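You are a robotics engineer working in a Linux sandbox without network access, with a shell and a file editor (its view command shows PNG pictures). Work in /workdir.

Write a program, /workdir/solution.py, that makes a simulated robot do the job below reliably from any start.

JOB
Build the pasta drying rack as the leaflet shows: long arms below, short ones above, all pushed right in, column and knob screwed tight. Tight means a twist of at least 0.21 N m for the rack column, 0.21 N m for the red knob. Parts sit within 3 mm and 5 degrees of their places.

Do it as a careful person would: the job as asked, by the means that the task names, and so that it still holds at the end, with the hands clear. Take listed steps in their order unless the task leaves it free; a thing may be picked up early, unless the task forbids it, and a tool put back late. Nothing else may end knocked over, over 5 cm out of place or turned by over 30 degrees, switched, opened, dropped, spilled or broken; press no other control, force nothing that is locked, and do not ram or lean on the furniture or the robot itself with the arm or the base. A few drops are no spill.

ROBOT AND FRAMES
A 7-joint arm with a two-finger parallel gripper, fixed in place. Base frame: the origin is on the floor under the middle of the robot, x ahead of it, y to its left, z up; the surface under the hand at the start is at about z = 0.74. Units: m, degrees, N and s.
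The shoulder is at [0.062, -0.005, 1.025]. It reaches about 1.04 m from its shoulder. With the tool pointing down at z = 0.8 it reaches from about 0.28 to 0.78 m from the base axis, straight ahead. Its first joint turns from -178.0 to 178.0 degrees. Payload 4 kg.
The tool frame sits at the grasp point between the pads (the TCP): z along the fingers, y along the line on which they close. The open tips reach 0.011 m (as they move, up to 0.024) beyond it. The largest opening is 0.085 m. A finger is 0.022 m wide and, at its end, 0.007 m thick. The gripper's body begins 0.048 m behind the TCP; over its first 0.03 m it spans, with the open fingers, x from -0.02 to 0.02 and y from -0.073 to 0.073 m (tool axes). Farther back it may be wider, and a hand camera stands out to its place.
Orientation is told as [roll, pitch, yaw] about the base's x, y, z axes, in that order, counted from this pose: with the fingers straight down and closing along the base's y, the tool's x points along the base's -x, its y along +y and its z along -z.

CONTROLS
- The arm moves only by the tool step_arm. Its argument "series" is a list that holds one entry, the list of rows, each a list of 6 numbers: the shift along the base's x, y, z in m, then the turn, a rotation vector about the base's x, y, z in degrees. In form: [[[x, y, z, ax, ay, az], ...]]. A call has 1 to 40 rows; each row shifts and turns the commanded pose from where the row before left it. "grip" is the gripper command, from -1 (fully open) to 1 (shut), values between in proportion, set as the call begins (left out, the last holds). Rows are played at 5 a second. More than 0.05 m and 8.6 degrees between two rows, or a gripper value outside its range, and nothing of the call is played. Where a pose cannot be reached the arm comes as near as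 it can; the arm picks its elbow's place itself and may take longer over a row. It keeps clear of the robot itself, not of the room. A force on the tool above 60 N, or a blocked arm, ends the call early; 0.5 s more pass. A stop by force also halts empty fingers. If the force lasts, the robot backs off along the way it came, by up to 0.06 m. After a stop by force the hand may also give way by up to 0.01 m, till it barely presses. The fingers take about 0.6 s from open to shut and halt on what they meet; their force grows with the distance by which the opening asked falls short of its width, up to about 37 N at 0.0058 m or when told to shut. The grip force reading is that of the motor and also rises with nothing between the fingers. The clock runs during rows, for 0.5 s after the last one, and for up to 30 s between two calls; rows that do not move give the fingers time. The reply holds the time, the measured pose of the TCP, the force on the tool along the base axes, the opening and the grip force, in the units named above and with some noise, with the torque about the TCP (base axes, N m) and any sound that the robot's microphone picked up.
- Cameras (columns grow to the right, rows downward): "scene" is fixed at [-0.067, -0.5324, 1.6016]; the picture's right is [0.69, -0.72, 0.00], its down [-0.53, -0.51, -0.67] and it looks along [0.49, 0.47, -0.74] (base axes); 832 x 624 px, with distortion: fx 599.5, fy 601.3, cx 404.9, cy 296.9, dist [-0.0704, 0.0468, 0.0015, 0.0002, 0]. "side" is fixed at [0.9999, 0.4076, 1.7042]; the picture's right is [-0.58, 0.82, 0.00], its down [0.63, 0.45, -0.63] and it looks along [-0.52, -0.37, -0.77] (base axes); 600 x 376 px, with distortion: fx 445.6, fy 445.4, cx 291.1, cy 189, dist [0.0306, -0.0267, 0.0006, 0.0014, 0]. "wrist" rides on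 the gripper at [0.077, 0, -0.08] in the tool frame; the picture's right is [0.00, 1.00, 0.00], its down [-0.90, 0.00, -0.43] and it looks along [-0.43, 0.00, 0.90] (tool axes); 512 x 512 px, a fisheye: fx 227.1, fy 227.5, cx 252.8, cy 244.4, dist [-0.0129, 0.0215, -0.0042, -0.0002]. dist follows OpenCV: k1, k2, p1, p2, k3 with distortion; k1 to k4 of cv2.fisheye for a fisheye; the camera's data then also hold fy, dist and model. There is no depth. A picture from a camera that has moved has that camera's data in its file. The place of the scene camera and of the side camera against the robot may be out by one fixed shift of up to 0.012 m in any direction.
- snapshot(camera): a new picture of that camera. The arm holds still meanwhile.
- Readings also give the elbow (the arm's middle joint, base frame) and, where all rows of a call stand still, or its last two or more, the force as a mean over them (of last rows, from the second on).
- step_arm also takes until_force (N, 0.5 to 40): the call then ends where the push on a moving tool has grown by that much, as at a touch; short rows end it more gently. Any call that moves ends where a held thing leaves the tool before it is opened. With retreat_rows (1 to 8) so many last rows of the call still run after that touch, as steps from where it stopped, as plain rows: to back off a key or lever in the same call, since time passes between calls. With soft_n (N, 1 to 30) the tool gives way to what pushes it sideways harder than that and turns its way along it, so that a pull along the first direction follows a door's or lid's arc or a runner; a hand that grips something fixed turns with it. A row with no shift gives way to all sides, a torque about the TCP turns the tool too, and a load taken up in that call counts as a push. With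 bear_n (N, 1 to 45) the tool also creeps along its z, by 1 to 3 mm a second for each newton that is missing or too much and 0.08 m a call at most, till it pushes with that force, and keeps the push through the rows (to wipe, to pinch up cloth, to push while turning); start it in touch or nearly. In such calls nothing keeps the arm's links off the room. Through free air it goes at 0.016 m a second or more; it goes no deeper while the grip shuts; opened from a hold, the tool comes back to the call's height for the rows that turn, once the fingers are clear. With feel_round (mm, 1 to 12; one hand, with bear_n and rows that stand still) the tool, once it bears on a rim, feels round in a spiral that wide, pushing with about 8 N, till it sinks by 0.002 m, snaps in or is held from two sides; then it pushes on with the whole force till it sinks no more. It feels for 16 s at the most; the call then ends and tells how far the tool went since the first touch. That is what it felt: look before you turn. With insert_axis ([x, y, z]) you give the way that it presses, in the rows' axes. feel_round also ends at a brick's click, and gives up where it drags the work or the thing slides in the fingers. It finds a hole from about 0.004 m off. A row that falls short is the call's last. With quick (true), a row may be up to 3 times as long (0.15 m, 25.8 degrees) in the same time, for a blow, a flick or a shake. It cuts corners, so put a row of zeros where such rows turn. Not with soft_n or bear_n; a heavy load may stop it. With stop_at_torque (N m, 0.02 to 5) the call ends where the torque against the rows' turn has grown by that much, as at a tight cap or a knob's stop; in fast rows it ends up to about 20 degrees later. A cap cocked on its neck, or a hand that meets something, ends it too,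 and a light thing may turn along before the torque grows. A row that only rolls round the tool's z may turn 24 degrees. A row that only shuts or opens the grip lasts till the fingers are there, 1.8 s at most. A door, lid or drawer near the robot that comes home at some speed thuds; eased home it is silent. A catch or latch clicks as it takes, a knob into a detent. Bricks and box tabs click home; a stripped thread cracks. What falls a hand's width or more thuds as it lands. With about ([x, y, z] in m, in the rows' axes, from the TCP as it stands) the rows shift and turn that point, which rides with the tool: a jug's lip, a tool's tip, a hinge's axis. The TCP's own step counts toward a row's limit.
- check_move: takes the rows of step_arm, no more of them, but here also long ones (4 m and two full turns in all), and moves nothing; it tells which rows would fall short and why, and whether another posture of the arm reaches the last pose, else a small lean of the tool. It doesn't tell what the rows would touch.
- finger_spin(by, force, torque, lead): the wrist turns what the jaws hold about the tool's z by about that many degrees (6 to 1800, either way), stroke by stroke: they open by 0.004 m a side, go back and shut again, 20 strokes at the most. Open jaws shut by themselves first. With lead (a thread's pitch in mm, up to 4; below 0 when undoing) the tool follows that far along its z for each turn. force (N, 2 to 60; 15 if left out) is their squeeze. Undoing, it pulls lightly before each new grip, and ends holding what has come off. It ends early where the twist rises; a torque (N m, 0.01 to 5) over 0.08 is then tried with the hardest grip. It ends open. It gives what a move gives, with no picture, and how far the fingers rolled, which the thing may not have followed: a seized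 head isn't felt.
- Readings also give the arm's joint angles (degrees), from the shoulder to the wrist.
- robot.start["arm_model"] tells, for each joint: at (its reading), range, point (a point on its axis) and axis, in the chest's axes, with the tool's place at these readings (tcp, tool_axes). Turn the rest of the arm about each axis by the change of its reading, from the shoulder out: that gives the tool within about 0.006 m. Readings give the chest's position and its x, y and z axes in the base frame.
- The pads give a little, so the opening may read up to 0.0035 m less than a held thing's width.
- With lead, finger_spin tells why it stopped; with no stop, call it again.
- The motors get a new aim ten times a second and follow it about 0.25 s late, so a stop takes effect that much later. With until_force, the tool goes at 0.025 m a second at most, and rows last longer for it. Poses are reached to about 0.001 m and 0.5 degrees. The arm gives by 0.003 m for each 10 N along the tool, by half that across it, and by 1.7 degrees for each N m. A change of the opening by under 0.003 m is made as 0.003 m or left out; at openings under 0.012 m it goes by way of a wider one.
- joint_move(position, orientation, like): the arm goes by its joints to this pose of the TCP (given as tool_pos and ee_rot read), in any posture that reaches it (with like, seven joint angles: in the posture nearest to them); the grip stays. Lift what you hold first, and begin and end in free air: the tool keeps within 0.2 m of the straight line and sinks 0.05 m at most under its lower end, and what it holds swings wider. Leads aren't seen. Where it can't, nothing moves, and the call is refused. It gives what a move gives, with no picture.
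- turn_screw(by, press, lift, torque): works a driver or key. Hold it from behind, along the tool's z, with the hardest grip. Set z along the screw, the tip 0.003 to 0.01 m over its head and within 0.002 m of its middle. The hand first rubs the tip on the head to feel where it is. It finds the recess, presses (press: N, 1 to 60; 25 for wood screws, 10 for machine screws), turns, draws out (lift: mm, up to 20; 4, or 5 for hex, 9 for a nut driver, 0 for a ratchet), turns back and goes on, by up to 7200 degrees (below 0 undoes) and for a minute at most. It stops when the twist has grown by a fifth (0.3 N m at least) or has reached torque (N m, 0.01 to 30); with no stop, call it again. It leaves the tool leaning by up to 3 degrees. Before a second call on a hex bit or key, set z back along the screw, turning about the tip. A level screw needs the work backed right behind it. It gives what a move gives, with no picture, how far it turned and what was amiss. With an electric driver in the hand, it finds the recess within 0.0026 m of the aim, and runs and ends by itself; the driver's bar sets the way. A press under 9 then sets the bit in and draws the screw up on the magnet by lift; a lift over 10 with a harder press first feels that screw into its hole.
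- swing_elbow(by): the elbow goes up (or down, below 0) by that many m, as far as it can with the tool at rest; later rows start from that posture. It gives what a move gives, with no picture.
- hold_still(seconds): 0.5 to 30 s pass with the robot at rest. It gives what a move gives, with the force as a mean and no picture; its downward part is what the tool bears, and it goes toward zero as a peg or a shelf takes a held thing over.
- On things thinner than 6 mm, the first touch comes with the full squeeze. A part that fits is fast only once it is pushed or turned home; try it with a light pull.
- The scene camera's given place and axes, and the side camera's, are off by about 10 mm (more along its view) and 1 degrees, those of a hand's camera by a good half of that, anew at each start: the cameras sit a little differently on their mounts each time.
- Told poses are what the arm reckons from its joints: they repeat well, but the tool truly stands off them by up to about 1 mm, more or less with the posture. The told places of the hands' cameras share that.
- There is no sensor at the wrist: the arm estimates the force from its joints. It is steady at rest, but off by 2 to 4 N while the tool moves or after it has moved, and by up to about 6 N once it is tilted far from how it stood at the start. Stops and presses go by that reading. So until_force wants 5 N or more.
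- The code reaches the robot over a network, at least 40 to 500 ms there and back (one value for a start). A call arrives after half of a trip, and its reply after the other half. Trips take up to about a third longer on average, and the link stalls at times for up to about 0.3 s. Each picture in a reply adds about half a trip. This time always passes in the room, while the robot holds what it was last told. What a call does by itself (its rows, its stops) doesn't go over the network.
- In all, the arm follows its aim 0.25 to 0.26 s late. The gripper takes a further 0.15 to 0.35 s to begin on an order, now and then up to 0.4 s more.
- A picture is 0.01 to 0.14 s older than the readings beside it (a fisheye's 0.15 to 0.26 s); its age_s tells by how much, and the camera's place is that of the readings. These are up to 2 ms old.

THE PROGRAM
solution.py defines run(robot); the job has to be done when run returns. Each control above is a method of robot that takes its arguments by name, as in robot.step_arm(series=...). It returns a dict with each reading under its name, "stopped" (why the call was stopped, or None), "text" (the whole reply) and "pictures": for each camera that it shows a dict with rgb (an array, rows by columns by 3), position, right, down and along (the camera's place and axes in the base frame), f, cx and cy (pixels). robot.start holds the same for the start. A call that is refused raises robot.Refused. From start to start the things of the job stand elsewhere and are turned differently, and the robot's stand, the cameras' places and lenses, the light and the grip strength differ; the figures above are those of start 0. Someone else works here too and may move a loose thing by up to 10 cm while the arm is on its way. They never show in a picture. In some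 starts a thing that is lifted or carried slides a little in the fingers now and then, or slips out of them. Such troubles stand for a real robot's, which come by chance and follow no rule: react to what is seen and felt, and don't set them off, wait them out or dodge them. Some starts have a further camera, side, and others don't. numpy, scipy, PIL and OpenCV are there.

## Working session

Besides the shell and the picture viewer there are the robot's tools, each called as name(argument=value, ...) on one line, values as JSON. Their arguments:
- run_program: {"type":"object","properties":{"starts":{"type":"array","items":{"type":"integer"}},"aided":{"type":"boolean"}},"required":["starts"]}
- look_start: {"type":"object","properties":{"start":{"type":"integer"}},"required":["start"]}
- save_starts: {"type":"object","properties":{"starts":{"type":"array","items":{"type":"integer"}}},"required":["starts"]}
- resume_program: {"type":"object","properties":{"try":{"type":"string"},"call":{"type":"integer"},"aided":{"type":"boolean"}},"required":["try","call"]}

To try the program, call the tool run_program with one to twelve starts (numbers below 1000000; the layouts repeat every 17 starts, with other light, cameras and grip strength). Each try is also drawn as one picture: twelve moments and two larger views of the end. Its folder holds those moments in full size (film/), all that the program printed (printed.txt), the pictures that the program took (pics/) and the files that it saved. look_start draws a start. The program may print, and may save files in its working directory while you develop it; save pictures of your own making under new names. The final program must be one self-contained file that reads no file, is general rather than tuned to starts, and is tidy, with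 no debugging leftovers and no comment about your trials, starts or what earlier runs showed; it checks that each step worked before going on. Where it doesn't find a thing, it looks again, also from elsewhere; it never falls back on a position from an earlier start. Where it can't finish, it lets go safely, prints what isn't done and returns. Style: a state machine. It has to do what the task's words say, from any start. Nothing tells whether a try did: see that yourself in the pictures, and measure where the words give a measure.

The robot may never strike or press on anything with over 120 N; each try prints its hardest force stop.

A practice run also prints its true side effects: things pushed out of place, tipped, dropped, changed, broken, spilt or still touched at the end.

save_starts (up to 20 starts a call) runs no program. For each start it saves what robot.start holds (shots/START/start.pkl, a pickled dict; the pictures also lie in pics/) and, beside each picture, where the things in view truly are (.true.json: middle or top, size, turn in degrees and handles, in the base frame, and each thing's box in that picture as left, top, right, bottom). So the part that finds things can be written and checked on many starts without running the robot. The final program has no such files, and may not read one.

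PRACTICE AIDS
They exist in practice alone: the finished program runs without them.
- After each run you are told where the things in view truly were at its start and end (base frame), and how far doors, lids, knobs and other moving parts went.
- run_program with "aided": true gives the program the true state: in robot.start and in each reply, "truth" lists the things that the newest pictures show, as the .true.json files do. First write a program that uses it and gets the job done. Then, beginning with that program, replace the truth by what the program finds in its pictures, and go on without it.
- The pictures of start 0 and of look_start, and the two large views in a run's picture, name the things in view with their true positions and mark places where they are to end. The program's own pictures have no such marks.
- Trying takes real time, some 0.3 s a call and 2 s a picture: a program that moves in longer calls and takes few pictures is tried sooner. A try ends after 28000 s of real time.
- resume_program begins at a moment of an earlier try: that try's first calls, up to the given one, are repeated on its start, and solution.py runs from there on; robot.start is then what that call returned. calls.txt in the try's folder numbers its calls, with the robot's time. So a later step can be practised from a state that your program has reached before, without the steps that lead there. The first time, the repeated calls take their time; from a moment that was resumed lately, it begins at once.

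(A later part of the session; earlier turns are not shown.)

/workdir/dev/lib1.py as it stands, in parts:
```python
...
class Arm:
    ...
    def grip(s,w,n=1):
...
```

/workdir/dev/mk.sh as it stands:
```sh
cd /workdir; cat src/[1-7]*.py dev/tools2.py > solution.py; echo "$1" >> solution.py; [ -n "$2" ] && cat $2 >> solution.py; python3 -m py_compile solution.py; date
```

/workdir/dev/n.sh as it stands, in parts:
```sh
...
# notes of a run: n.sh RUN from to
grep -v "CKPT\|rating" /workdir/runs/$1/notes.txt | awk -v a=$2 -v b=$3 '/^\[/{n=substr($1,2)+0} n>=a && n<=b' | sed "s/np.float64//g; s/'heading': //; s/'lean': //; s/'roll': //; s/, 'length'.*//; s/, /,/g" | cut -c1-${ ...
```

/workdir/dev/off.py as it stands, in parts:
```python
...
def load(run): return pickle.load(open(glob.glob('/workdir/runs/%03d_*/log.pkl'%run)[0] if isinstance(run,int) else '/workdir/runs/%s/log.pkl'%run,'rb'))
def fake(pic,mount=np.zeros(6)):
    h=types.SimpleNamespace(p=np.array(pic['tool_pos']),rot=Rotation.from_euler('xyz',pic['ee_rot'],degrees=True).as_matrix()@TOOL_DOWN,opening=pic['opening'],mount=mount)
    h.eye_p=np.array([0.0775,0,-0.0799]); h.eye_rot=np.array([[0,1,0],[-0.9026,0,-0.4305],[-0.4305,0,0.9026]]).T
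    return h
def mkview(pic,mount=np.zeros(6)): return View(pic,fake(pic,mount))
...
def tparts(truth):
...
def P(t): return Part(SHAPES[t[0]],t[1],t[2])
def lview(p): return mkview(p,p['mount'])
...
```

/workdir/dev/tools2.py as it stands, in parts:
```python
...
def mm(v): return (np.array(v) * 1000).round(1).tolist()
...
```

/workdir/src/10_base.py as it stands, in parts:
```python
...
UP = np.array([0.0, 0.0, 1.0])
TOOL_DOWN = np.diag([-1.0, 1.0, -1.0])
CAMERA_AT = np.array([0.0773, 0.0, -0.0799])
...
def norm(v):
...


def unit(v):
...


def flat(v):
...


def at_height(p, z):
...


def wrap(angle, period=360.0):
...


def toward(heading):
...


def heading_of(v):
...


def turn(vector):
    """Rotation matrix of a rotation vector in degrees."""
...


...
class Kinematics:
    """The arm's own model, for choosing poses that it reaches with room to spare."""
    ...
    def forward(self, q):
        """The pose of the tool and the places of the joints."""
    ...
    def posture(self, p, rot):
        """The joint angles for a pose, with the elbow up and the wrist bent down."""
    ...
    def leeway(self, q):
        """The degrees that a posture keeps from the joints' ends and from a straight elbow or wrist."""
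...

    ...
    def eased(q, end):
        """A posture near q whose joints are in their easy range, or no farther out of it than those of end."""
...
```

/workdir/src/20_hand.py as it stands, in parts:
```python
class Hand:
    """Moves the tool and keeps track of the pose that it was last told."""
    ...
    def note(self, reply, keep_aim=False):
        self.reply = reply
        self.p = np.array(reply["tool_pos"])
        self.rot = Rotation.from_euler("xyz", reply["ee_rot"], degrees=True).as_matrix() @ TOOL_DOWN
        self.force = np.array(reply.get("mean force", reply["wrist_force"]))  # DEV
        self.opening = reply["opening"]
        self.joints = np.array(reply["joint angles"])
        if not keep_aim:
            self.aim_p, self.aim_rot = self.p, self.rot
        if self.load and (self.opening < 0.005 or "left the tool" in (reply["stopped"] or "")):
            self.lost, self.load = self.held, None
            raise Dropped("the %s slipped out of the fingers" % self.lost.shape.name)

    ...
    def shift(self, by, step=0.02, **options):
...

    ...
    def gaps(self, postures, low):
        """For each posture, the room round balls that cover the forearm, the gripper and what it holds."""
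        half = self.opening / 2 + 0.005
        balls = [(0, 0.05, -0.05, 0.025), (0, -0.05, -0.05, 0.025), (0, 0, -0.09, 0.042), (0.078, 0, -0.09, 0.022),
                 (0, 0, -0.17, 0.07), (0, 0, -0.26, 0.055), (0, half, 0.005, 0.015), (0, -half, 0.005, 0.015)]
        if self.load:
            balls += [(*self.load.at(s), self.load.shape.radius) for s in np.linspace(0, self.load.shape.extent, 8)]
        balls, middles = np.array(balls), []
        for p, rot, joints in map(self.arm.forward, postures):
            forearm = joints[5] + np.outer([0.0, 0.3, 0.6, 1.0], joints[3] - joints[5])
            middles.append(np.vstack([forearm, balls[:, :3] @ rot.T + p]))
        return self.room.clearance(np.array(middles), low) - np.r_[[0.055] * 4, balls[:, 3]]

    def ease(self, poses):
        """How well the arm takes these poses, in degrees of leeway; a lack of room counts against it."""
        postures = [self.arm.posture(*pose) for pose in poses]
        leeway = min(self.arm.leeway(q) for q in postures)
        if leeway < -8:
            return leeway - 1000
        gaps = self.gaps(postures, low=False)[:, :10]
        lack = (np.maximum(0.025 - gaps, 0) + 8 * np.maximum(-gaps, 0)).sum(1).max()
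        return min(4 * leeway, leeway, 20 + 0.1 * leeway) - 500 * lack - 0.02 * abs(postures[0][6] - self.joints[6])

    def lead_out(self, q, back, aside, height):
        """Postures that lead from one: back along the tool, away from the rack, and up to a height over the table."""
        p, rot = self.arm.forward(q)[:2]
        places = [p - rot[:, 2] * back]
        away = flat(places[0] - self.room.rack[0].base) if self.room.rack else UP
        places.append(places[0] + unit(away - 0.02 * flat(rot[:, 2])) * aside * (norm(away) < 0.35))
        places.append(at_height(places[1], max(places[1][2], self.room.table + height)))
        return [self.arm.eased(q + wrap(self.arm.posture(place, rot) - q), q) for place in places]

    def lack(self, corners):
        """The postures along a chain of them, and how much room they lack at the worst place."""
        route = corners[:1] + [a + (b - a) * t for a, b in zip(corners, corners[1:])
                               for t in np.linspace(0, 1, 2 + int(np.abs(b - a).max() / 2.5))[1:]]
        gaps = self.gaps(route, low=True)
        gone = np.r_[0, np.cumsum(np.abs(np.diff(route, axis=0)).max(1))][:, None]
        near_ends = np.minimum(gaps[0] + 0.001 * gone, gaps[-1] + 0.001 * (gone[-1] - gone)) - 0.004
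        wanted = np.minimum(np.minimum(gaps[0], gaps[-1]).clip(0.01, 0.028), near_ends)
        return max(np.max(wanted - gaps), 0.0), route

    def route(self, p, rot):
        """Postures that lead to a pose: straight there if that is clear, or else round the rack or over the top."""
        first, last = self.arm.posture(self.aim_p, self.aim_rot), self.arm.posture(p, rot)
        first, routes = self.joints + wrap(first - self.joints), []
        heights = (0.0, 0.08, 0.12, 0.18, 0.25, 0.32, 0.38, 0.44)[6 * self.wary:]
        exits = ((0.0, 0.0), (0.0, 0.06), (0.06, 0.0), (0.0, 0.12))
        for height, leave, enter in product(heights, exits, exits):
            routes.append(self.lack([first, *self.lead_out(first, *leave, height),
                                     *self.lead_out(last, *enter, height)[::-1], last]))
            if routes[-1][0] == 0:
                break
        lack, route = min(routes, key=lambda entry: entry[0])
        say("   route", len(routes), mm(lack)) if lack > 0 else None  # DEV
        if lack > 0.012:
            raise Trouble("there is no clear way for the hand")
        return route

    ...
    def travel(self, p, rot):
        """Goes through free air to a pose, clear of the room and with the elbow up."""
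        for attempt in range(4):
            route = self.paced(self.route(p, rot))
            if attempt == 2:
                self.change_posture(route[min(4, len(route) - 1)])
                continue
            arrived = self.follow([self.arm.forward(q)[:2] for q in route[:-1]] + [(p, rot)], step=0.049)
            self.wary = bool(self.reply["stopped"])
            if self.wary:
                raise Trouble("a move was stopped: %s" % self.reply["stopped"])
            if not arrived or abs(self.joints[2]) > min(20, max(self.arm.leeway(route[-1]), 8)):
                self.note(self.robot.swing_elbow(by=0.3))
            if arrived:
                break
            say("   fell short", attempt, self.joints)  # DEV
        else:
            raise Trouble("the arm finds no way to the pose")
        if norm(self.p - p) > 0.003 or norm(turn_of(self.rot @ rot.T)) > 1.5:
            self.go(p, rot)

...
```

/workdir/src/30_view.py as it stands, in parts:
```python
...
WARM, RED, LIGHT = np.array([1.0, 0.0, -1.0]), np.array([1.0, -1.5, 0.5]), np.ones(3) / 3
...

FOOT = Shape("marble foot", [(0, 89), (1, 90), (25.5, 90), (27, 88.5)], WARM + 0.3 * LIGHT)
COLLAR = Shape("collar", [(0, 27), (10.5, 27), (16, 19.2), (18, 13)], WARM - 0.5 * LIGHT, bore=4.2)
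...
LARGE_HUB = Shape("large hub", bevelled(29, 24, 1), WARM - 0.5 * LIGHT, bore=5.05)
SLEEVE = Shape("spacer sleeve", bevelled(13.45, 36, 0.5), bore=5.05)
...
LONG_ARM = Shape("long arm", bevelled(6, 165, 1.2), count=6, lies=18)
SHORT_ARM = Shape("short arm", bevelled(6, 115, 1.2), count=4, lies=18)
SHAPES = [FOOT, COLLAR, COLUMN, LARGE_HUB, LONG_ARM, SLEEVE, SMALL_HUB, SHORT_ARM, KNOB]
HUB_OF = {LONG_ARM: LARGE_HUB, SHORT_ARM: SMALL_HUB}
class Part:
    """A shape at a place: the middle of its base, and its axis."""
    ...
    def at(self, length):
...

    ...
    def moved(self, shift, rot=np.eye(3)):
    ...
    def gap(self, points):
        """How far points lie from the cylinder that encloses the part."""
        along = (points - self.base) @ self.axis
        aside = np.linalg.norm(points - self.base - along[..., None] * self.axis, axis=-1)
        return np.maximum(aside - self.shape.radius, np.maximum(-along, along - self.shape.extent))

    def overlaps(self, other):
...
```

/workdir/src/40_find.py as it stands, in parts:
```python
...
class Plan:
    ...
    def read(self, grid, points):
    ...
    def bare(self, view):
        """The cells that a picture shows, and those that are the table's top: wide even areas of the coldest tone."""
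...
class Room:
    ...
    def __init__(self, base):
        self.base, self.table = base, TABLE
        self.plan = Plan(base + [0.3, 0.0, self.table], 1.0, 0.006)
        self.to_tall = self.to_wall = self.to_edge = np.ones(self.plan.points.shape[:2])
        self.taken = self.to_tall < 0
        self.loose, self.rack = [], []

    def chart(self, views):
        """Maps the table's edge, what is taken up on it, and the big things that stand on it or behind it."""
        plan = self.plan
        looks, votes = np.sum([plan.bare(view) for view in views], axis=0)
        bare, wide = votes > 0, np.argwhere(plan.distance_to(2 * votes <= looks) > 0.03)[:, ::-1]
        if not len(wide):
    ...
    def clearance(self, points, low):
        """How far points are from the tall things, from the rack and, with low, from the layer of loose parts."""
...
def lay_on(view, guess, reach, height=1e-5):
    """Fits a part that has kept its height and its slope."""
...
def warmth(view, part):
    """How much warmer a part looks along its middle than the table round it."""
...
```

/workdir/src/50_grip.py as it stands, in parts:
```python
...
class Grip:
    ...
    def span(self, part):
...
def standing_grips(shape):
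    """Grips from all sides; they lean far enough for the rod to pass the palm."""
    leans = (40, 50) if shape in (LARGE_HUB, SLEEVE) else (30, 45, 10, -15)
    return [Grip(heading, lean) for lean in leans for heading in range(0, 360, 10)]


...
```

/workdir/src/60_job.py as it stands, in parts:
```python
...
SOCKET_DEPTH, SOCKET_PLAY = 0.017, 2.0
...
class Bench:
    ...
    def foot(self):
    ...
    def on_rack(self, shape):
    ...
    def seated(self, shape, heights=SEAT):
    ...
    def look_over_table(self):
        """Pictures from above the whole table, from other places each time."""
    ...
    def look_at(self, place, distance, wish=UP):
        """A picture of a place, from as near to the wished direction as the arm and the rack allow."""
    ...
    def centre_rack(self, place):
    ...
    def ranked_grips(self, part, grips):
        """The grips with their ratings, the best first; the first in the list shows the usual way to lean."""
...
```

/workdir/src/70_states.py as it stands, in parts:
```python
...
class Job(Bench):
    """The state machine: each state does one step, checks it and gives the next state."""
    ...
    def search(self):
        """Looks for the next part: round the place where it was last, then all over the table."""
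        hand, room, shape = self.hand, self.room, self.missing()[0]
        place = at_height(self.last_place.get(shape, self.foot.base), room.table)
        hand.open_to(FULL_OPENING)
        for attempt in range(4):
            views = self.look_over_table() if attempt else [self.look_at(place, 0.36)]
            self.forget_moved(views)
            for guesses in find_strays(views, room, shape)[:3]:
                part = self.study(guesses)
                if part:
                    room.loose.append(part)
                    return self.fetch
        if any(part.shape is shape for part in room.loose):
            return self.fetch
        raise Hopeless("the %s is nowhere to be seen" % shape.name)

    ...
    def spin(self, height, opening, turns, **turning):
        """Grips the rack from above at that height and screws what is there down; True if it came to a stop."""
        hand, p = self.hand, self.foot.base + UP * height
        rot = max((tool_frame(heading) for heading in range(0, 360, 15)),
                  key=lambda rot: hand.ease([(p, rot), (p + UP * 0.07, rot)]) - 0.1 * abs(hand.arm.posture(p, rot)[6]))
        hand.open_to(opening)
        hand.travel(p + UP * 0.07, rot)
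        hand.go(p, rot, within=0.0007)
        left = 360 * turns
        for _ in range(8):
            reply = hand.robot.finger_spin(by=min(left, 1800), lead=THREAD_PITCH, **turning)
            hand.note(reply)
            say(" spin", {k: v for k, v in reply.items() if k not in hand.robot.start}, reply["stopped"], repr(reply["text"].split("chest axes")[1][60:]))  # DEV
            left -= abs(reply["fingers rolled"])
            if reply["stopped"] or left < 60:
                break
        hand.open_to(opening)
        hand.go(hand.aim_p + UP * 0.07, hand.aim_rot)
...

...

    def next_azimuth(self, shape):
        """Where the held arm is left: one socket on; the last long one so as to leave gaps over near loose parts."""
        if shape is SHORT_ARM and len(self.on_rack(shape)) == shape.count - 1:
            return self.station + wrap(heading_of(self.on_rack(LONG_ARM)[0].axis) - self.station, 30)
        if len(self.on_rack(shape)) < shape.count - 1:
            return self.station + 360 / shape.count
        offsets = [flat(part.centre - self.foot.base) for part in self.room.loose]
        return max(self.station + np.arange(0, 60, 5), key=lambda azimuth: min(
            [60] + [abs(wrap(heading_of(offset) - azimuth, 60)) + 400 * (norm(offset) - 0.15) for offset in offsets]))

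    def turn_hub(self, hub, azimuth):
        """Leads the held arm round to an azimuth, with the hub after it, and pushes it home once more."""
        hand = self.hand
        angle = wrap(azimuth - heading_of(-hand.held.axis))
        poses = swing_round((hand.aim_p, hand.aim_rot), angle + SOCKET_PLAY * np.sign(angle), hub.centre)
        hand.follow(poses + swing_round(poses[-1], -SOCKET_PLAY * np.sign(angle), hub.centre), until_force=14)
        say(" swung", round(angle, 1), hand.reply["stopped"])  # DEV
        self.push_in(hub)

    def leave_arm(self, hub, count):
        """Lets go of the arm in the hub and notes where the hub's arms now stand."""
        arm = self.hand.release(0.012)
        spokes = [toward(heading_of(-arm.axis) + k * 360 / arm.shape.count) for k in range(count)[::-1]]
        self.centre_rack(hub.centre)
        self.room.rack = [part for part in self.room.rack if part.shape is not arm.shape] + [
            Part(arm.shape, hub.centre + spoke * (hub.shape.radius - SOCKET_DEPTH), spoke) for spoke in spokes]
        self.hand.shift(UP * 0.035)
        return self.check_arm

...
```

```bash
cd /workdir; sed -i "s/^def survey_log(s): .*/def survey_log(s): return [p for p in load(('018' if s<26 else '019')+'_start%d'%s) if p['cam']=='wrist']/" dev/off.py; python3 /tmp/rooms.py
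```

```text
17 17 maxerr 2.5 wood [1.04 1.3  1.47] edge 52.70000076293945 tall 51.599998474121094 24.4
18 17 maxerr 3.0 wood [0.74 0.83 1.39] edge 42.0 tall 77.9000015258789 19.0
19 17 maxerr 4.1 wood [1.72 1.89 1.95] edge 84.0 tall 108.0 20.7
20 17 maxerr 1.8 wood [1.31 1.53 1.67] edge 96.0 tall 78.0 25.8
21 17 maxerr 2.6 wood [1.72 1.98 2.11] edge 139.1999969482422 tall 127.19999694824219 24.9
22 17 maxerr 2.3 wood [1.58 1.75 1.93] edge 39.5 tall 105.5 22.3
23 17 maxerr 4.0 wood [0.22 1.93 2.22] edge 72.0 tall 127.0 23.9
24 17 maxerr 3.2 wood [0.95 1.08 1.19] edge 96.0 tall 84.0 21.2
25 17 maxerr 1.6 wood [1.83 2.16 2.37] edge 63.599998474121094 tall 55.20000076293945 20.4
26 17 maxerr 2.8 wood [1.25 1.85 2.01] edge 55.20000076293945 tall 115.0999984741211 17.8
27 17 maxerr 2.1 wood [1.27 1.66 1.79] edge 148.6999969482422 tall 55.20000076293945 32.5
28 17 maxerr 3.2 wood [1.22 1.47 1.67] edge 63.599998474121094 tall 85.0999984741211 21.0
29 17 maxerr 2.3 wood [1.3  1.39 1.46] edge 78.0 tall 66.0 29.5
30 17 maxerr 3.8 wood [0.39 1.35 1.57] edge 60.0 tall 60.0 24.3
31 17 maxerr 3.1 wood [1.56 1.77 2.12] edge 124.69999694824219 tall 140.1999969482422 23.8
32 17 maxerr 1.5 wood [1.25 1.43 1.88] edge 58.79999923706055 tall 50.400001525878906 22.4
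33 17 maxerr 2.7 wood [1.42 1.53 1.9 ] edge 63.599998474121094 tall 148.60000610351562 25.5
```

View /tmp/a.png

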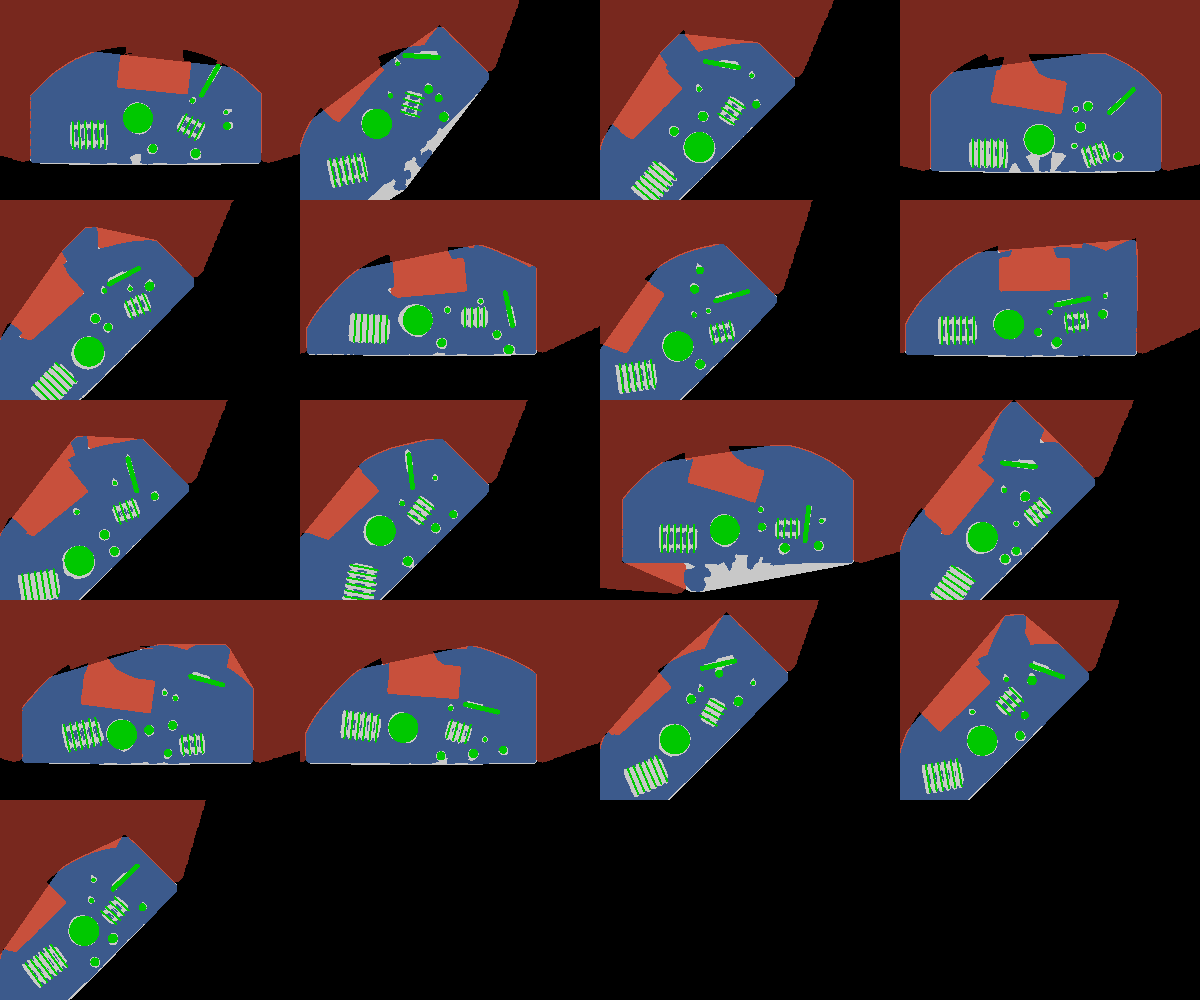

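```bash
cd /workdir; python3 - <<'EOF'
p='/workdir/src/40_find.py'; s=open(p).read()
s=s.replace('''        self.taken = self.to_tall < 0
        self.loose, self.rack = [], []

    def chart(self, views):
        """Maps the table's edge, what is taken up on it, and the big things that stand on it or behind it."""
        plan = self.plan
        looks, votes = np.sum([plan.bare(view) for view in views], axis=0)
''','''        self.taken, self.counts = self.to_tall < 0, 0
        self.loose, self.rack = [], []

    def chart(self, views, anew=True):
        """Maps the table's edge, what is taken up on it, and the big things that stand on it or behind it."""
        plan = self.plan
        looks, votes = self.counts = np.sum([plan.bare(view) for view in views], axis=0) + (0 if anew else self.counts)
''')
open(p,'w').write(s)
p='/workdir/src/70_states.py'; s=open(p).read()
s=s.replace('''            views = self.look_over_table() if attempt else [self.look_at(place, 0.36)]
''','''            views = self.look_over_table() if attempt else [self.look_at(place, 0.36)]
            room.chart(views, anew=False)
''')
open(p,'w').write(s)
EOF
cat > /tmp/warm.py <<'EOF'
exec(open('/workdir/dev/off.py').read())
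for run in ('022_start3','022_start1','021_start7','022_start2'):
    log=load(run); m=[p for p in log if p['loose']][0]
    views=[mkview(p,m['mount']) for p in log[:5]]
    arms=[P(t) for t in m['loose'] if SHAPES[t[0]] in HUB_OF]
    wood=np.median([warmth(min(views,key=lambda v:norm(v.p-a.centre)),a) for a in arms])
    out=[]
    for p in log:
        if p['where'][-1]!='take': continue
        v=lview(p); L=[P(t) for t in p['loose']]
        part=min(L,key=lambda x:norm(flat(x.centre-v.tool_p)))
        if part.shape not in HUB_OF: continue
        seen=lay_on(v,part,16); e=min([norm(seen.centre-t.centre) for t in tparts(p['truth']) if t.shape is part.shape]+[9])
        out.append((p['call'],round(seen.support,2),round(warmth(v,seen)/wood,2),'ok' if e<0.004 else 'BAD'))
    print(run,round(wood,2),str(out).replace('np.float64',''))
EOF
python3 /tmp/warm.py
```

```text
022_start3 1.32 [(151, 0.29, (0.44), 'BAD'), (158, 0.52, (0.52), 'BAD'), (169, 0.92, (1.13), 'ok'), (192, 0.84, (1.19), 'ok'), (224, 0.87, (1.31), 'ok'), (250, 0.91, (1.05), 'ok'), (275, 0.23, (1.11), 'BAD'), (285, 0.52, (1.07), 'BAD'), (296, 0.91, (1.09), 'ok'), (332, 0.81, (1.0), 'ok'), (396, 0.56, (0.51), 'BAD'), (413, 0.7, (1.35), 'ok'), (436, 0.78, (1.16), 'ok'), (460, 0.0, (0.01), 'BAD'), (480, 0.0, (0.01), 'BAD'), (487, 0.76, (1.13), 'ok'), (524, 0.8, (1.34), 'ok')]
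022_start1 1.56 [(149, 0.83, (1.08), 'ok'), (174, 0.94, (1.02), 'ok'), (199, 0.92, (1.04), 'ok'), (221, 0.93, (1.0), 'ok'), (242, 0.9, (1.07), 'ok'), (267, 0.92, (1.18), 'ok'), (333, 0.81, (1.31), 'ok'), (382, 0.9, (1.1), 'ok'), (414, 0.92, (1.09), 'ok'), (437, 0.82, (1.13), 'ok')]
021_start7 0.72 [(150, 0.79, (1.2), 'ok'), (172, 0.89, (1.07), 'ok'), (193, 0.91, (1.21), 'ok'), (229, 0.91, (1.26), 'ok'), (249, 0.9, (1.08), 'ok'), (269, 0.91, (1.17), 'ok'), (306, 0.85, (1.14), 'ok'), (339, 0.89, (1.3), 'ok')]
022_start2 1.27 [(164, 0.87, (0.97), 'ok')]
```

```bash
cd /workdir; cat > dev/dry.py <<'EOF'
exec(open('/workdir/dev/off.py').read())
import time
VERB=False
def say(*a):
    if VERB or a[0] in ('TROUBLE','   route','   fell short'): NOTES.append(' '.join(str(x) for x in a))
def ckpt(job,label=''):
    if label.startswith('STATE'): STATES.append(label.split()[1])
def err(p): return None
def true_yaw(s): return 0.0
def fit(views,guess,*a,**k):
    p=guess.moved(0.0); p.support=1.0; return p
def warmth(v,p): return 1.0
def socket_match(view,hub,az): return 1-0.001*np.abs(az-np.mean(az))
def turn_of_arms(*a): return 0.0
Hand.look=lambda self: (self.robot.count('look'), types.SimpleNamespace(p=self.p+self.rot@CAMERA_AT))[1]
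class Fake:
    class Refused(Exception): pass
    def __init__(s,start):
        s.start=start; s.arm=Kinematics(start); s.p=np.array(start['tool_pos']); s.rot=Rotation.from_euler('xyz',start['ee_rot'],degrees=True).as_matrix()@TOOL_DOWN
        s.open=0.085; s.n=Counter(); s.worst=(99,); s.gap=(9,); s.job=None; s.tq=0
    def count(s,k): s.n[k]+=1
    def reply(s,**k):
        return dict({'tool_pos':s.p.tolist(),'ee_rot':Rotation.from_matrix(s.rot@TOOL_DOWN).as_euler('xyz',degrees=True).tolist(),'wrist_force':[0,0,0],'torque':[0,0,s.tq],'opening':s.open,'joint angles':s.arm.posture(s.p,s.rot).tolist(),'stopped':None,'text':'chest axes'},**k)
    def step_arm(s,series,grip=None,**o):
        s.count('calls'); h=s.job.hand
        assert 1<=len(series[0])<=40
        qs=[]
        for row in np.array(series[0]):
            assert norm(row[:3])<=0.05 and norm(row[3:])<=8.6,row
            s.p=s.p+row[:3]; s.rot=turn(row[3:])@s.rot; s.count('rows'); qs.append(s.arm.posture(s.p,s.rot))
        where=(STATES[-1],len(h.room.rack))
        s.worst=min(s.worst,(round(min(s.arm.leeway(q) for q in qs)),)+where)
        g=h.gaps(qs,False)[:,:10]; s.gap=min(s.gap,(round(g.min(),3),int(g.min(0).argmin()))+where)
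        if grip is not None:
            s.open=(1-grip)/2*0.085; s.tq=0
            if grip==1: s.open=s.want; s.tq=0.4
        return s.reply()
    def swing_elbow(s,by): return s.reply()
    def finger_spin(s,by,**k): return s.reply(**{'fingers rolled':by,'stopped':'tight' if 'torque' in k else None})
def setup(s):
    global NOTES,STATES
    NOTES,STATES=[],['init']
    start=pickle.load(open('/workdir/shots/%d/start.pkl'%(s-17),'rb'))
    r=Fake(start); job=Job(r); r.job=job; room=job.room
    room.table,room.to_tall,room.to_wall,room.to_edge,room.taken,parts=pickle.load(open('/tmp/room%d.pkl'%s,'rb'))
    parts=[P(t) for t in parts]; room.rack,room.loose=parts[:1],parts[1:]; job.wood=1.0
    take=job.take
    def take2(part,grip):
        r.want=grip.span(part); GR.append((part.shape.name[:7],grip.heading,grip.lean,grip.roll)); take(part,grip)
    job.take=take2
    return r,job
if __name__=='__main__':
    for s in map(int,sys.argv[1:]):
        GR=[]; t0=time.time(); r,job=setup(s)
        job.look_over_table(); job.run(job.fetch)
        print(s,dict(r.n),'leeway',r.worst,'gap',r.gap,'relays',STATES.count('relay'),'cpu',round(time.time()-t0),NOTES,flush=True)
EOF
(python3 dev/dry.py 17 18 19 20 21 22 23 24 25 > /tmp/d1.txt 2>&1 &) ; python3 dev/dry.py 26 27 28 29 30 31 32 33 > /tmp/d2.txt 2>&1; sleep 20; cat /tmp/d1.txt /tmp/d2.txt | sed 's/np.float64//g' | cut -c1-400
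```

```text
The rack is built.
17 {'calls': 279, 'rows': 1996, 'look': 67} leeway (12, 'fetch', 1) gap ((0.006), 6, 'stack', 3) relays 0 cpu 26 ['   route 128 11.0', '   route 128 0.0']
The rack is built.
18 {'calls': 291, 'rows': 1987, 'look': 68} leeway (-3, 'plug', 12) gap ((0.006), 6, 'stack', 3) relays 1 cpu 30 ['   route 128 10.6', '   route 128 10.6']
The rack is built.
19 {'calls': 296, 'rows': 2149, 'look': 68} leeway (11, 'screw_knob', 17) gap ((0.004), 6, 'stack', 3) relays 1 cpu 25 []
The rack is built.
20 {'calls': 292, 'rows': 2093, 'look': 68} leeway (3, 'screw_knob', 17) gap ((0.004), 6, 'stack', 3) relays 1 cpu 24 ['   route 128 5.8']
The rack is built.
21 {'calls': 292, 'rows': 2059, 'look': 68} leeway (14, 'screw_knob', 17) gap ((0.006), 6, 'stack', 3) relays 1 cpu 23 []
The rack is built.
22 {'calls': 293, 'rows': 2077, 'look': 68} leeway (17, 'fetch', 1) gap ((0.006), 6, 'stack', 3) relays 1 cpu 25 []
The rack is built.
23 {'calls': 283, 'rows': 2163, 'look': 67} leeway (10, 'fetch', 3) gap ((0.003), 6, 'stack', 3) relays 0 cpu 32 ['   route 128 4.7', '   route 128 0.1', '   route 128 5.0']
The rack is built.
24 {'calls': 286, 'rows': 2120, 'look': 67} leeway (13, 'fetch', 3) gap ((0.004), 6, 'stack', 3) relays 0 cpu 33 ['   route 128 1.1', '   route 128 4.5']
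The rack is built.
25 {'calls': 287, 'rows': 2114, 'look': 67} leeway (14, 'fetch', 2) gap ((0.004), 6, 'stack', 3) relays 0 cpu 29 []
The rack is built.
26 {'calls': 282, 'rows': 2058, 'look': 67} leeway (7, 'fetch', 3) gap ((0.004), 6, 'stack', 3) relays 0 cpu 34 ['   route 128 0.7', '   route 128 5.7']
The rack is built.
27 {'calls': 294, 'rows': 2269, 'look': 68} leeway (4, 'plug', 12) gap ((0.006), 6, 'stack', 3) relays 1 cpu 34 []
The rack is built.
28 {'calls': 290, 'rows': 1990, 'look': 68} leeway (16, 'fetch', 11) gap ((0.003), 6, 'stack', 3) relays 1 cpu 27 ['   route 128 6.5', '   route 128 9.6']
The rack is built.
29 {'calls': 292, 'rows': 2089, 'look': 68} leeway (9, 'fetch', 11) gap ((0.004), 6, 'stack', 3) relays 1 cpu 21 ['   route 128 3.3']
The rack is built.
30 {'calls': 282, 'rows': 2003, 'look': 67} leeway (-1, 'fetch', 1) gap ((0.006), 6, 'stack', 3) relays 0 cpu 25 []
The rack is built.
31 {'calls': 293, 'rows': 2167, 'look': 68} leeway (-2, 'init', 1) gap ((0.003), 6, 'stack', 3) relays 1 cpu 40 []
Trouble: there is no clear way for the hand.
Trouble: there is no clear way for the hand.
Trouble: there is no clear way for the hand.
Trouble: there is no clear way for the hand.
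Trouble: there is no clear way for the hand.
Trouble: there is no clear way for the hand.
Trouble: there is no clear way for the hand.
Trouble: there is no clear way for the hand.
Not done: spacer sleeve, small hub, short arm, red knob, and the final tightening.
32 {'calls': 218, 'rows': 1572, 'look': 43} leeway (-12, 'give_up', 10) gap ((-0.011), 5, 'give_up', 10) relays 1 cpu 36 ['   route 128 11.7', '   route 128 24.6', 'TROUBLE there is no clear way for the hand', '   route 128 24.6', 'TROUBLE there is no clear way for the hand', '   route 128 24.6', 'TROUBLE there is no clear way for the hand', '   route 128 24.6', 'TROUBLE there is no clear way for 
Trouble: there is no clear way for the hand.
Trouble: there is no clear way for the hand.
Trouble: there is no clear way for the hand.
Trouble: there is no clear way for the hand.
Trouble: there is no clear way for the hand.
Trouble: there is no clear way for the hand.
Trouble: there is no clear way for the hand.
Trouble: there is no clear way for the hand.
Not done: red knob, and the final tightening.
33 {'calls': 305, 'rows': 2207, 'look': 66} leeway (-12, 'give_up', 16) gap ((-0.01), 5, 'give_up', 16) relays 1 cpu 51 ['   route 128 1.5', '   route 128 15.7', 'TROUBLE there is no clear way for the hand', '   route 128 15.7', 'TROUBLE there is no clear way for the hand', '   route 128 15.7', 'TROUBLE there is no clear way for the hand', '   route 128 14.8', 'TROUBLE there is no clear way for th
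```

```bash
cd /workdir; cat > /tmp/dbg.py <<'EOF'
import sys; s=int(sys.argv[1]); __name__='x'
exec(open('/workdir/dev/dry.py').read())
GR=[]; r,job=setup(s); job.look_over_table()
route0=Hand.route
def route(self,p,rot):
    try: out=route0(self,p,rot); bad=self.lack([out[0]]+list(out[1:]))[0]>0.004
    except Trouble: bad=True; out=None
    if bad:
        first,last=self.arm.posture(self.aim_p,self.aim_rot),self.arm.posture(p,rot)
        f=job.foot.base
        print(STATES[-1],len(job.room.rack),GR[-1],'foot',mm(f),'\n from',mm(self.aim_p-f),first.round(),'\n to',mm(p-f),last.round(),'\n gaps',mm(self.gaps([first],True)[0][:12]),mm(self.gaps([last],True)[0][:12]))
        if out is not None:
            g=self.gaps(out,True); i,k=np.unravel_index(g.argmin(),g.shape); print(' worst',i,len(g),k,mm(g.min()),mm(self.arm.forward(out[i])[0]-f))
        else: sys.exit()
    return out
Hand.route=route
job.run(job.fetch)
EOF
for s in 32 33 17 18; do echo == $s; python3 /tmp/dbg.py $s; done
```

```text
== 32
fetch 10 ('spacer ', 130, 50, 0.0) foot [390.4, 380.7, 739.8] 
 from [120.2, -225.6, 223.7] [ 19.  41.   0.  65.   0.  93. 101.] 
 to [178.6, 51.2, 67.7] [ 21.  78.   0.  32. -46.  91. 117.] 
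 gaps [217.2, 241.6, 267.5, 302.0, 104.3, 94.2, 112.5, 131.7, 164.3, 209.6, 55.1, 64.3] [114.2, 118.9, 129.5, 152.1, 17.0, 34.1, 4.7, 46.2, 19.0, 86.8, 9.6, 9.6]
 worst 27 32 6 4.2 [180.7, 38.0, 72.3]
stack 10 ('spacer ', 130, 50, 0.0) foot [390.4, 380.7, 739.8] 
 from [178.6, 51.2, 67.7] [ 21.  78.   0.  32. -46.  91. 117.] 
 to [28.8, -107.3, 312.7] [  6.  22.   0. 100. -51.  76. 120.] 
 gaps [114.2, 118.9, 129.5, 152.1, 17.0, 34.1, 4.7, 46.2, 19.0, 86.8, 9.6, 9.6] [277.0, 275.7, 310.3, 376.0, 116.4, 116.2, 121.8, 163.4, 155.0, 239.0, 77.6, 77.5]
== 33
stack 16 ('red kno', 110, 45, 0.0) foot [449.9, 369.5, 739.8] 
 from [184.3, -53.1, 68.2] [ 10.  67.   0.  53. -46.  75. 119.] 
 to [0.0, -108.7, 313.2] [  6.  16.   0. 103. -51.  65. 108.] 
 gaps [127.9, 150.4, 143.0, 165.6, 38.9, 27.1, 13.7, 35.6, 32.1, 99.2, 10.0, 10.0] [247.5, 279.1, 326.0, 388.5, 102.3, 101.3, 105.1, 165.4, 133.7, 212.3, 67.0, 67.0]
== 17
stack 2 ('column', 180, 32, 12) foot [525.8, 47.1, 738.6] 
 from [247.4, -448.3, 73.1] [-34.  63.   0.  54. -23.  33.  17.] 
 to [-59.3, 102.6, 168.6] [ 54.  43.   0. 102.  53.  76.  32.] 
 gaps [123.6, 180.2, 251.0, 353.0, 39.3, 47.0, 65.9, 51.2, 36.7, 94.8, 10.2, 18.0] [237.6, 310.4, 354.2, 421.3, 125.0, 125.0, 129.2, 88.1, 148.6, 211.3, 105.9, 105.9]
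 worst 0 82 12 -1.8 [248.1, -447.2, 73.2]
The rack is built.
== 18
fetch 16 ('red kno', 110, 45, 0.0) foot [491.1, 413.4, 741.3] 
 from [-59.2, -49.7, 365.1] [44. 29.  0. 56. -0. 94. -4.] 
 to [171.7, -90.8, 68.2] [ 10.  72.   0.  42. -45.  80. 114.] 
 gaps [329.5, 367.2, 359.9, 350.1, 145.0, 145.0, 168.0, 188.0, 220.0, 284.2, 100.0, 100.0] [151.1, 116.1, 136.1, 216.4, 38.8, 35.2, 30.5, 62.5, 40.7, 117.2, 10.0, 10.0]
 worst 60 61 10 10.0 [171.4, -89.5, 68.5]
stack 16 ('red kno', 110, 45, 0.0) foot [491.1, 413.4, 741.3] 
 from [171.7, -90.8, 68.2] [ 10.  72.   0.  42. -45.  80. 114.] 
 to [0.0, -108.7, 313.2] [ 11.  22.   0.  95. -51.  64. 102.] 
 gaps [151.1, 116.1, 136.1, 216.4, 38.8, 35.2, 30.5, 62.5, 40.7, 117.2, 10.0, 10.0] [247.4, 284.5, 327.8, 396.0, 102.2, 102.4, 105.1, 165.2, 133.7, 212.3, 67.0, 67.1]
 worst 0 36 12 -15.7 [171.4, -89.5, 68.5]
The rack is built.
```

```bash
cd /workdir; python3 - <<'EOF'
p='/workdir/src/30_view.py'; s=open(p).read()
s=s.replace('''        """How far points lie from the cylinder that encloses the part."""
        along = (points - self.base) @ self.axis
        aside = np.linalg.norm(points - self.base - along[..., None] * self.axis, axis=-1)
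        return np.maximum(aside - self.shape.radius, np.maximum(-along, along - self.shape.extent))
''','''        """How far points lie from the cylinders that enclose the part's body and its rod."""
        along = (points - self.base) @ self.axis
        aside = np.linalg.norm(points - self.base - along[..., None] * self.axis, axis=-1)
        return np.min([np.max([aside - radius, -along, along - length], axis=0)
                       for radius, length in ((self.shape.radius, self.shape.length), (0.005, self.shape.extent))], axis=0)
''')
s=s.replace('''(27, 88.5)], WARM + 0.3 * LIGHT)''','''(27, 88.5)], WARM + 0.3 * LIGHT, rod=30)''')
open(p,'w').write(s)
p='/workdir/src/20_hand.py'; s=open(p).read()
old=s[s.index("        if self.load:\n            balls +="):s.index("    def ease(")]
new='''        if self.load:
            radius, extent = self.load.shape.radius, self.load.shape.extent
            balls += [(*self.load.at(s), radius) for s in np.linspace(radius, max(extent - radius, radius), 8)]
        balls, middles = np.array(balls), []
        for p, rot, joints in map(self.arm.forward, postures):
            forearm = joints[5] + np.outer([0.0, 0.3, 0.6, 1.0], joints[3] - joints[5])
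            middles.append(np.vstack([forearm, balls[:, :3] @ rot.T + p]))
        return self.room.clearance(np.array(middles), low) - np.r_[[0.055] * 4, balls[:, 3]]

'''
s=s.replace(old,new)
old=s[s.index("    def lead_out("):s.index("    def lack(")]
new='''    def lead_out(self, q, back, out, aside, height):
        """Postures that lead from one: back along the tool, out from the rack, and up to a height over the table."""
        p, rot = self.arm.forward(q)[:2]
        places = [p - rot[:, 2] * back]
        away = flat(places[0] - self.room.rack[0].base) if self.room.rack else UP
        away = unit(away - 0.02 * flat(rot[:, 2])) * (norm(away) < 0.35)
        places.append(places[0] + away * out + np.cross(UP, away) * aside)
        places.append(at_height(places[1], max(places[1][2], self.room.table + height)))
        return [self.arm.eased(q + wrap(self.arm.posture(place, rot) - q), q) for place in places]

'''
s=s.replace(old,new)
s=s.replace('''        exits = ((0.0, 0.0), (0.0, 0.06), (0.06, 0.0), (0.0, 0.12))
        for height, leave, enter in product(heights, exits, exits):
''','''        exits = ((0.0, 0.0, 0.0), (0.0, 0.06, 0.0), (0.06, 0.0, 0.0), (0.0, 0.12, 0.0))
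        others = np.random.default_rng(0).uniform([-0.03, -0.02, -0.07], [0.13, 0.15, 0.07], (150, 2, 3))
        others = [(0.38, *pair) for pair in np.maximum(others, [0.0, 0.0, -1.0])]
        for height, leave, enter in [*product(heights, exits, exits), *others]:
''')
open(p,'w').write(s)
EOF
(python3 dev/dry.py 17 18 19 20 21 22 23 24 25 > /tmp/d1.txt 2>&1 &) ; python3 dev/dry.py 26 27 28 29 30 31 32 33 > /tmp/d2.txt 2>&1; sleep 20; cat /tmp/d1.txt /tmp/d2.txt | grep -v "is built" | sed 's/np.float64//g' | cut -c1-300
```

```text
17 {'calls': 280, 'rows': 2013, 'look': 67} leeway (12, 'fetch', 1) gap ((0.013), 6, 'tighten_column', 3) relays 0 cpu 32 ['   route 278 1.0']
18 {'calls': 291, 'rows': 1987, 'look': 68} leeway (-3, 'plug', 12) gap ((0.011), 7, 'fetch', 12) relays 1 cpu 30 ['   route 278 1.9']
19 {'calls': 294, 'rows': 2117, 'look': 68} leeway (11, 'screw_knob', 17) gap ((0.013), 6, 'tighten_column', 3) relays 1 cpu 26 []
20 {'calls': 293, 'rows': 2090, 'look': 68} leeway (3, 'screw_knob', 17) gap ((0.013), 6, 'tighten_column', 3) relays 1 cpu 28 ['   route 278 1.0']
21 {'calls': 292, 'rows': 2051, 'look': 68} leeway (14, 'screw_knob', 17) gap ((0.013), 6, 'tighten_column', 3) relays 1 cpu 20 []
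22 {'calls': 293, 'rows': 2072, 'look': 68} leeway (17, 'fetch', 1) gap ((0.013), 6, 'tighten_column', 3) relays 1 cpu 32 []
23 {'calls': 284, 'rows': 2174, 'look': 67} leeway (10, 'fetch', 3) gap ((0.012), 4, 'fetch', 3) relays 0 cpu 44 []
24 {'calls': 286, 'rows': 2129, 'look': 67} leeway (13, 'fetch', 3) gap ((0.013), 6, 'tighten_column', 3) relays 0 cpu 34 []
25 {'calls': 288, 'rows': 2117, 'look': 67} leeway (14, 'fetch', 2) gap ((0.013), 6, 'tighten_column', 3) relays 0 cpu 24 []
26 {'calls': 280, 'rows': 2071, 'look': 67} leeway (7, 'fetch', 3) gap ((0.013), 6, 'tighten_column', 3) relays 0 cpu 37 ['   route 278 3.9']
27 {'calls': 294, 'rows': 2252, 'look': 68} leeway (4, 'plug', 12) gap ((0.013), 6, 'tighten_column', 3) relays 1 cpu 31 []
28 {'calls': 290, 'rows': 2011, 'look': 68} leeway (16, 'fetch', 11) gap ((0.013), 6, 'stack', 3) relays 1 cpu 31 ['   route 278 2.4', '   route 278 4.2']
29 {'calls': 292, 'rows': 2087, 'look': 68} leeway (9, 'fetch', 11) gap ((0.013), 6, 'tighten_column', 3) relays 1 cpu 22 []
30 {'calls': 282, 'rows': 1996, 'look': 67} leeway (-1, 'fetch', 1) gap ((0.013), 6, 'tighten_column', 3) relays 0 cpu 24 []
31 {'calls': 292, 'rows': 2149, 'look': 68} leeway (-2, 'init', 1) gap ((0.013), 6, 'stack', 3) relays 1 cpu 42 []
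Trouble: there is no clear way for the hand.
Trouble: there is no clear way for the hand.
Trouble: there is no clear way for the hand.
Trouble: there is no clear way for the hand.
Trouble: there is no clear way for the hand.
Trouble: there is no clear way for the hand.
Trouble: there is no clear way for the hand.
Trouble: there is no clear way for the hand.
Not done: spacer sleeve, small hub, short arm, red knob, and the final tightening.
32 {'calls': 218, 'rows': 1576, 'look': 43} leeway (-12, 'give_up', 10) gap ((-0.011), 5, 'give_up', 10) relays 1 cpu 46 ['   route 278 11.7', '   route 278 19.9', 'TROUBLE there is no clear way for the hand', '   route 278 19.9', 'TROUBLE there is no clear way for the hand', '   route 278 19.9', 'T
33 {'calls': 291, 'rows': 2203, 'look': 68} leeway (0, 'init', 1) gap ((0.013), 6, 'stack', 3) relays 1 cpu 48 ['   route 278 0.3', '   route 278 4.1']
```

```bash
cd /workdir; python3 - <<'EOF'
p='/workdir/src/20_hand.py'; s=open(p).read()
s=s.replace("        if lack > 0.012:\n","        if lack > (0.02 if self.load else 0.008):\n")
open(p,'w').write(s)
p='/workdir/src/50_grip.py'; s=open(p).read()
s=s.replace("    leans = (40, 50) if shape in (LARGE_HUB, SLEEVE) else (30, 45, 10, -15)","    leans = {LARGE_HUB: (40, 50), SLEEVE: (40, 50, 25)}.get(shape, (30, 45, 10, -15))")
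open(p,'w').write(s)
p='/workdir/src/70_states.py'; s=open(p).read()
old=s[s.index("    def next_azimuth("):s.index("    def turn_hub(")]
new='''    def next_azimuth(self, shape):
        """Where the held arm is left: one socket on, or in the end square with the long arms, or clear of the parts."""
        rack = self.room.rack
        if len(self.on_rack(shape)) < shape.count - 1:
            return self.station + 360 / shape.count
        if shape is SHORT_ARM:
            return self.station + wrap(heading_of(self.on_rack(LONG_ARM)[0].axis) - self.station, 30)
        near = [part for part in self.room.loose if not part.lying and norm(part.centre - self.foot.base) < 0.3]

        def access(azimuth):
            self.room.rack = self.with_arms(shape, azimuth, shape.count)
            ratings = [self.ranked_grips(part, standing_grips(part.shape)[::2])[0][1] for part in near]
            self.room.rack = rack
            return min(ratings, default=0.0)
        return max(self.station + np.arange(0, 60, 10), key=access)

    def with_arms(self, shape, azimuth, count):
        """The rack with that many arms of this shape, the newest at the azimuth."""
        hub = self.seated(HUB_OF[shape])
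        spokes = [toward(azimuth + k * 360 / shape.count) for k in range(count)[::-1]]
        return [part for part in self.room.rack if part.shape is not shape] + [
            Part(shape, hub.centre + spoke * (hub.shape.radius - SOCKET_DEPTH), spoke) for spoke in spokes]

'''
s=s.replace(old,new)
old=s[s.index("        spokes = [toward(heading_of(-arm.axis)"):s.index("        self.hand.shift(UP * 0.035)")]
new='''        self.centre_rack(hub.centre)
        self.room.rack = self.with_arms(arm.shape, heading_of(-arm.axis), count)
'''
s=s.replace(old,new)
open(p,'w').write(s)
EOF
(python3 dev/dry.py 17 18 19 20 21 22 23 24 25 > /tmp/d1.txt 2>&1 &) ; python3 dev/dry.py 26 27 28 29 30 31 32 33 > /tmp/d2.txt 2>&1; sleep 20; cat /tmp/d1.txt /tmp/d2.txt | grep -v "is built" | sed 's/np.float64//g' | cut -c1-300
```

```text
17 {'calls': 279, 'rows': 1984, 'look': 67} leeway (12, 'fetch', 1) gap ((0.013), 6, 'tighten_column', 3) relays 0 cpu 29 ['   route 278 1.0']
18 {'calls': 292, 'rows': 2001, 'look': 68} leeway (2, 'plug', 12) gap ((-0.004), 7, 'fetch', 12) relays 1 cpu 42 ['   route 278 3.7']
19 {'calls': 296, 'rows': 2157, 'look': 68} leeway (11, 'screw_knob', 17) gap ((0.013), 6, 'tighten_column', 3) relays 1 cpu 34 []
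20 {'calls': 293, 'rows': 2074, 'look': 68} leeway (3, 'screw_knob', 17) gap ((-0.003), 6, 'stack', 10) relays 1 cpu 34 ['   route 278 1.0']
21 {'calls': 292, 'rows': 2048, 'look': 68} leeway (14, 'screw_knob', 17) gap ((-0.003), 6, 'stack', 10) relays 1 cpu 35 []
22 {'calls': 292, 'rows': 2045, 'look': 68} leeway (17, 'fetch', 1) gap ((0.013), 6, 'tighten_column', 3) relays 1 cpu 26 []
23 {'calls': 285, 'rows': 2172, 'look': 67} leeway (10, 'fetch', 3) gap ((0.012), 4, 'fetch', 3) relays 0 cpu 34 []
24 {'calls': 286, 'rows': 2102, 'look': 67} leeway (13, 'fetch', 3) gap ((0.013), 6, 'tighten_column', 3) relays 0 cpu 32 []
26 {'calls': 278, 'rows': 2017, 'look': 67} leeway (-3, 'plug', 12) gap ((0.013), 6, 'tighten_column', 3) relays 0 cpu 34 ['   route 278 3.9']
27 {'calls': 294, 'rows': 2253, 'look': 68} leeway (11, 'fetch', 3) gap ((0.013), 6, 'tighten_column', 3) relays 1 cpu 40 []
28 {'calls': 288, 'rows': 1992, 'look': 68} leeway (17, 'plug', 12) gap ((0.013), 6, 'stack', 3) relays 1 cpu 30 []
29 {'calls': 290, 'rows': 1993, 'look': 68} leeway (9, 'fetch', 11) gap ((0.013), 6, 'tighten_column', 3) relays 1 cpu 28 []
30 {'calls': 282, 'rows': 1996, 'look': 67} leeway (-1, 'fetch', 1) gap ((0.013), 6, 'tighten_column', 3) relays 0 cpu 27 []
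31 {'calls': 292, 'rows': 2138, 'look': 68} leeway (-2, 'init', 1) gap ((0.013), 6, 'stack', 3) relays 1 cpu 35 []
32 {'calls': 298, 'rows': 2301, 'look': 68} leeway (-1, 'init', 1) gap ((0.001), 5, 'fetch', 12) relays 1 cpu 38 []
33 {'calls': 293, 'rows': 2163, 'look': 68} leeway (0, 'init', 1) gap ((-0.003), 6, 'stack', 10) relays 1 cpu 46 []
```

```bash
cd /workdir; cat /tmp/d1.txt | tail -1 | cut -c1-200; sh dev/mk.sh "ALL_CKPT=True"
```

```text
25 {'calls': 288, 'rows': 2117, 'look': 67} leeway (14, 'fetch', 2) gap (np.float64(0.013), 6, 'tighten_column', 3) relays 0 cpu 33 []
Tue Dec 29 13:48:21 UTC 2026
```

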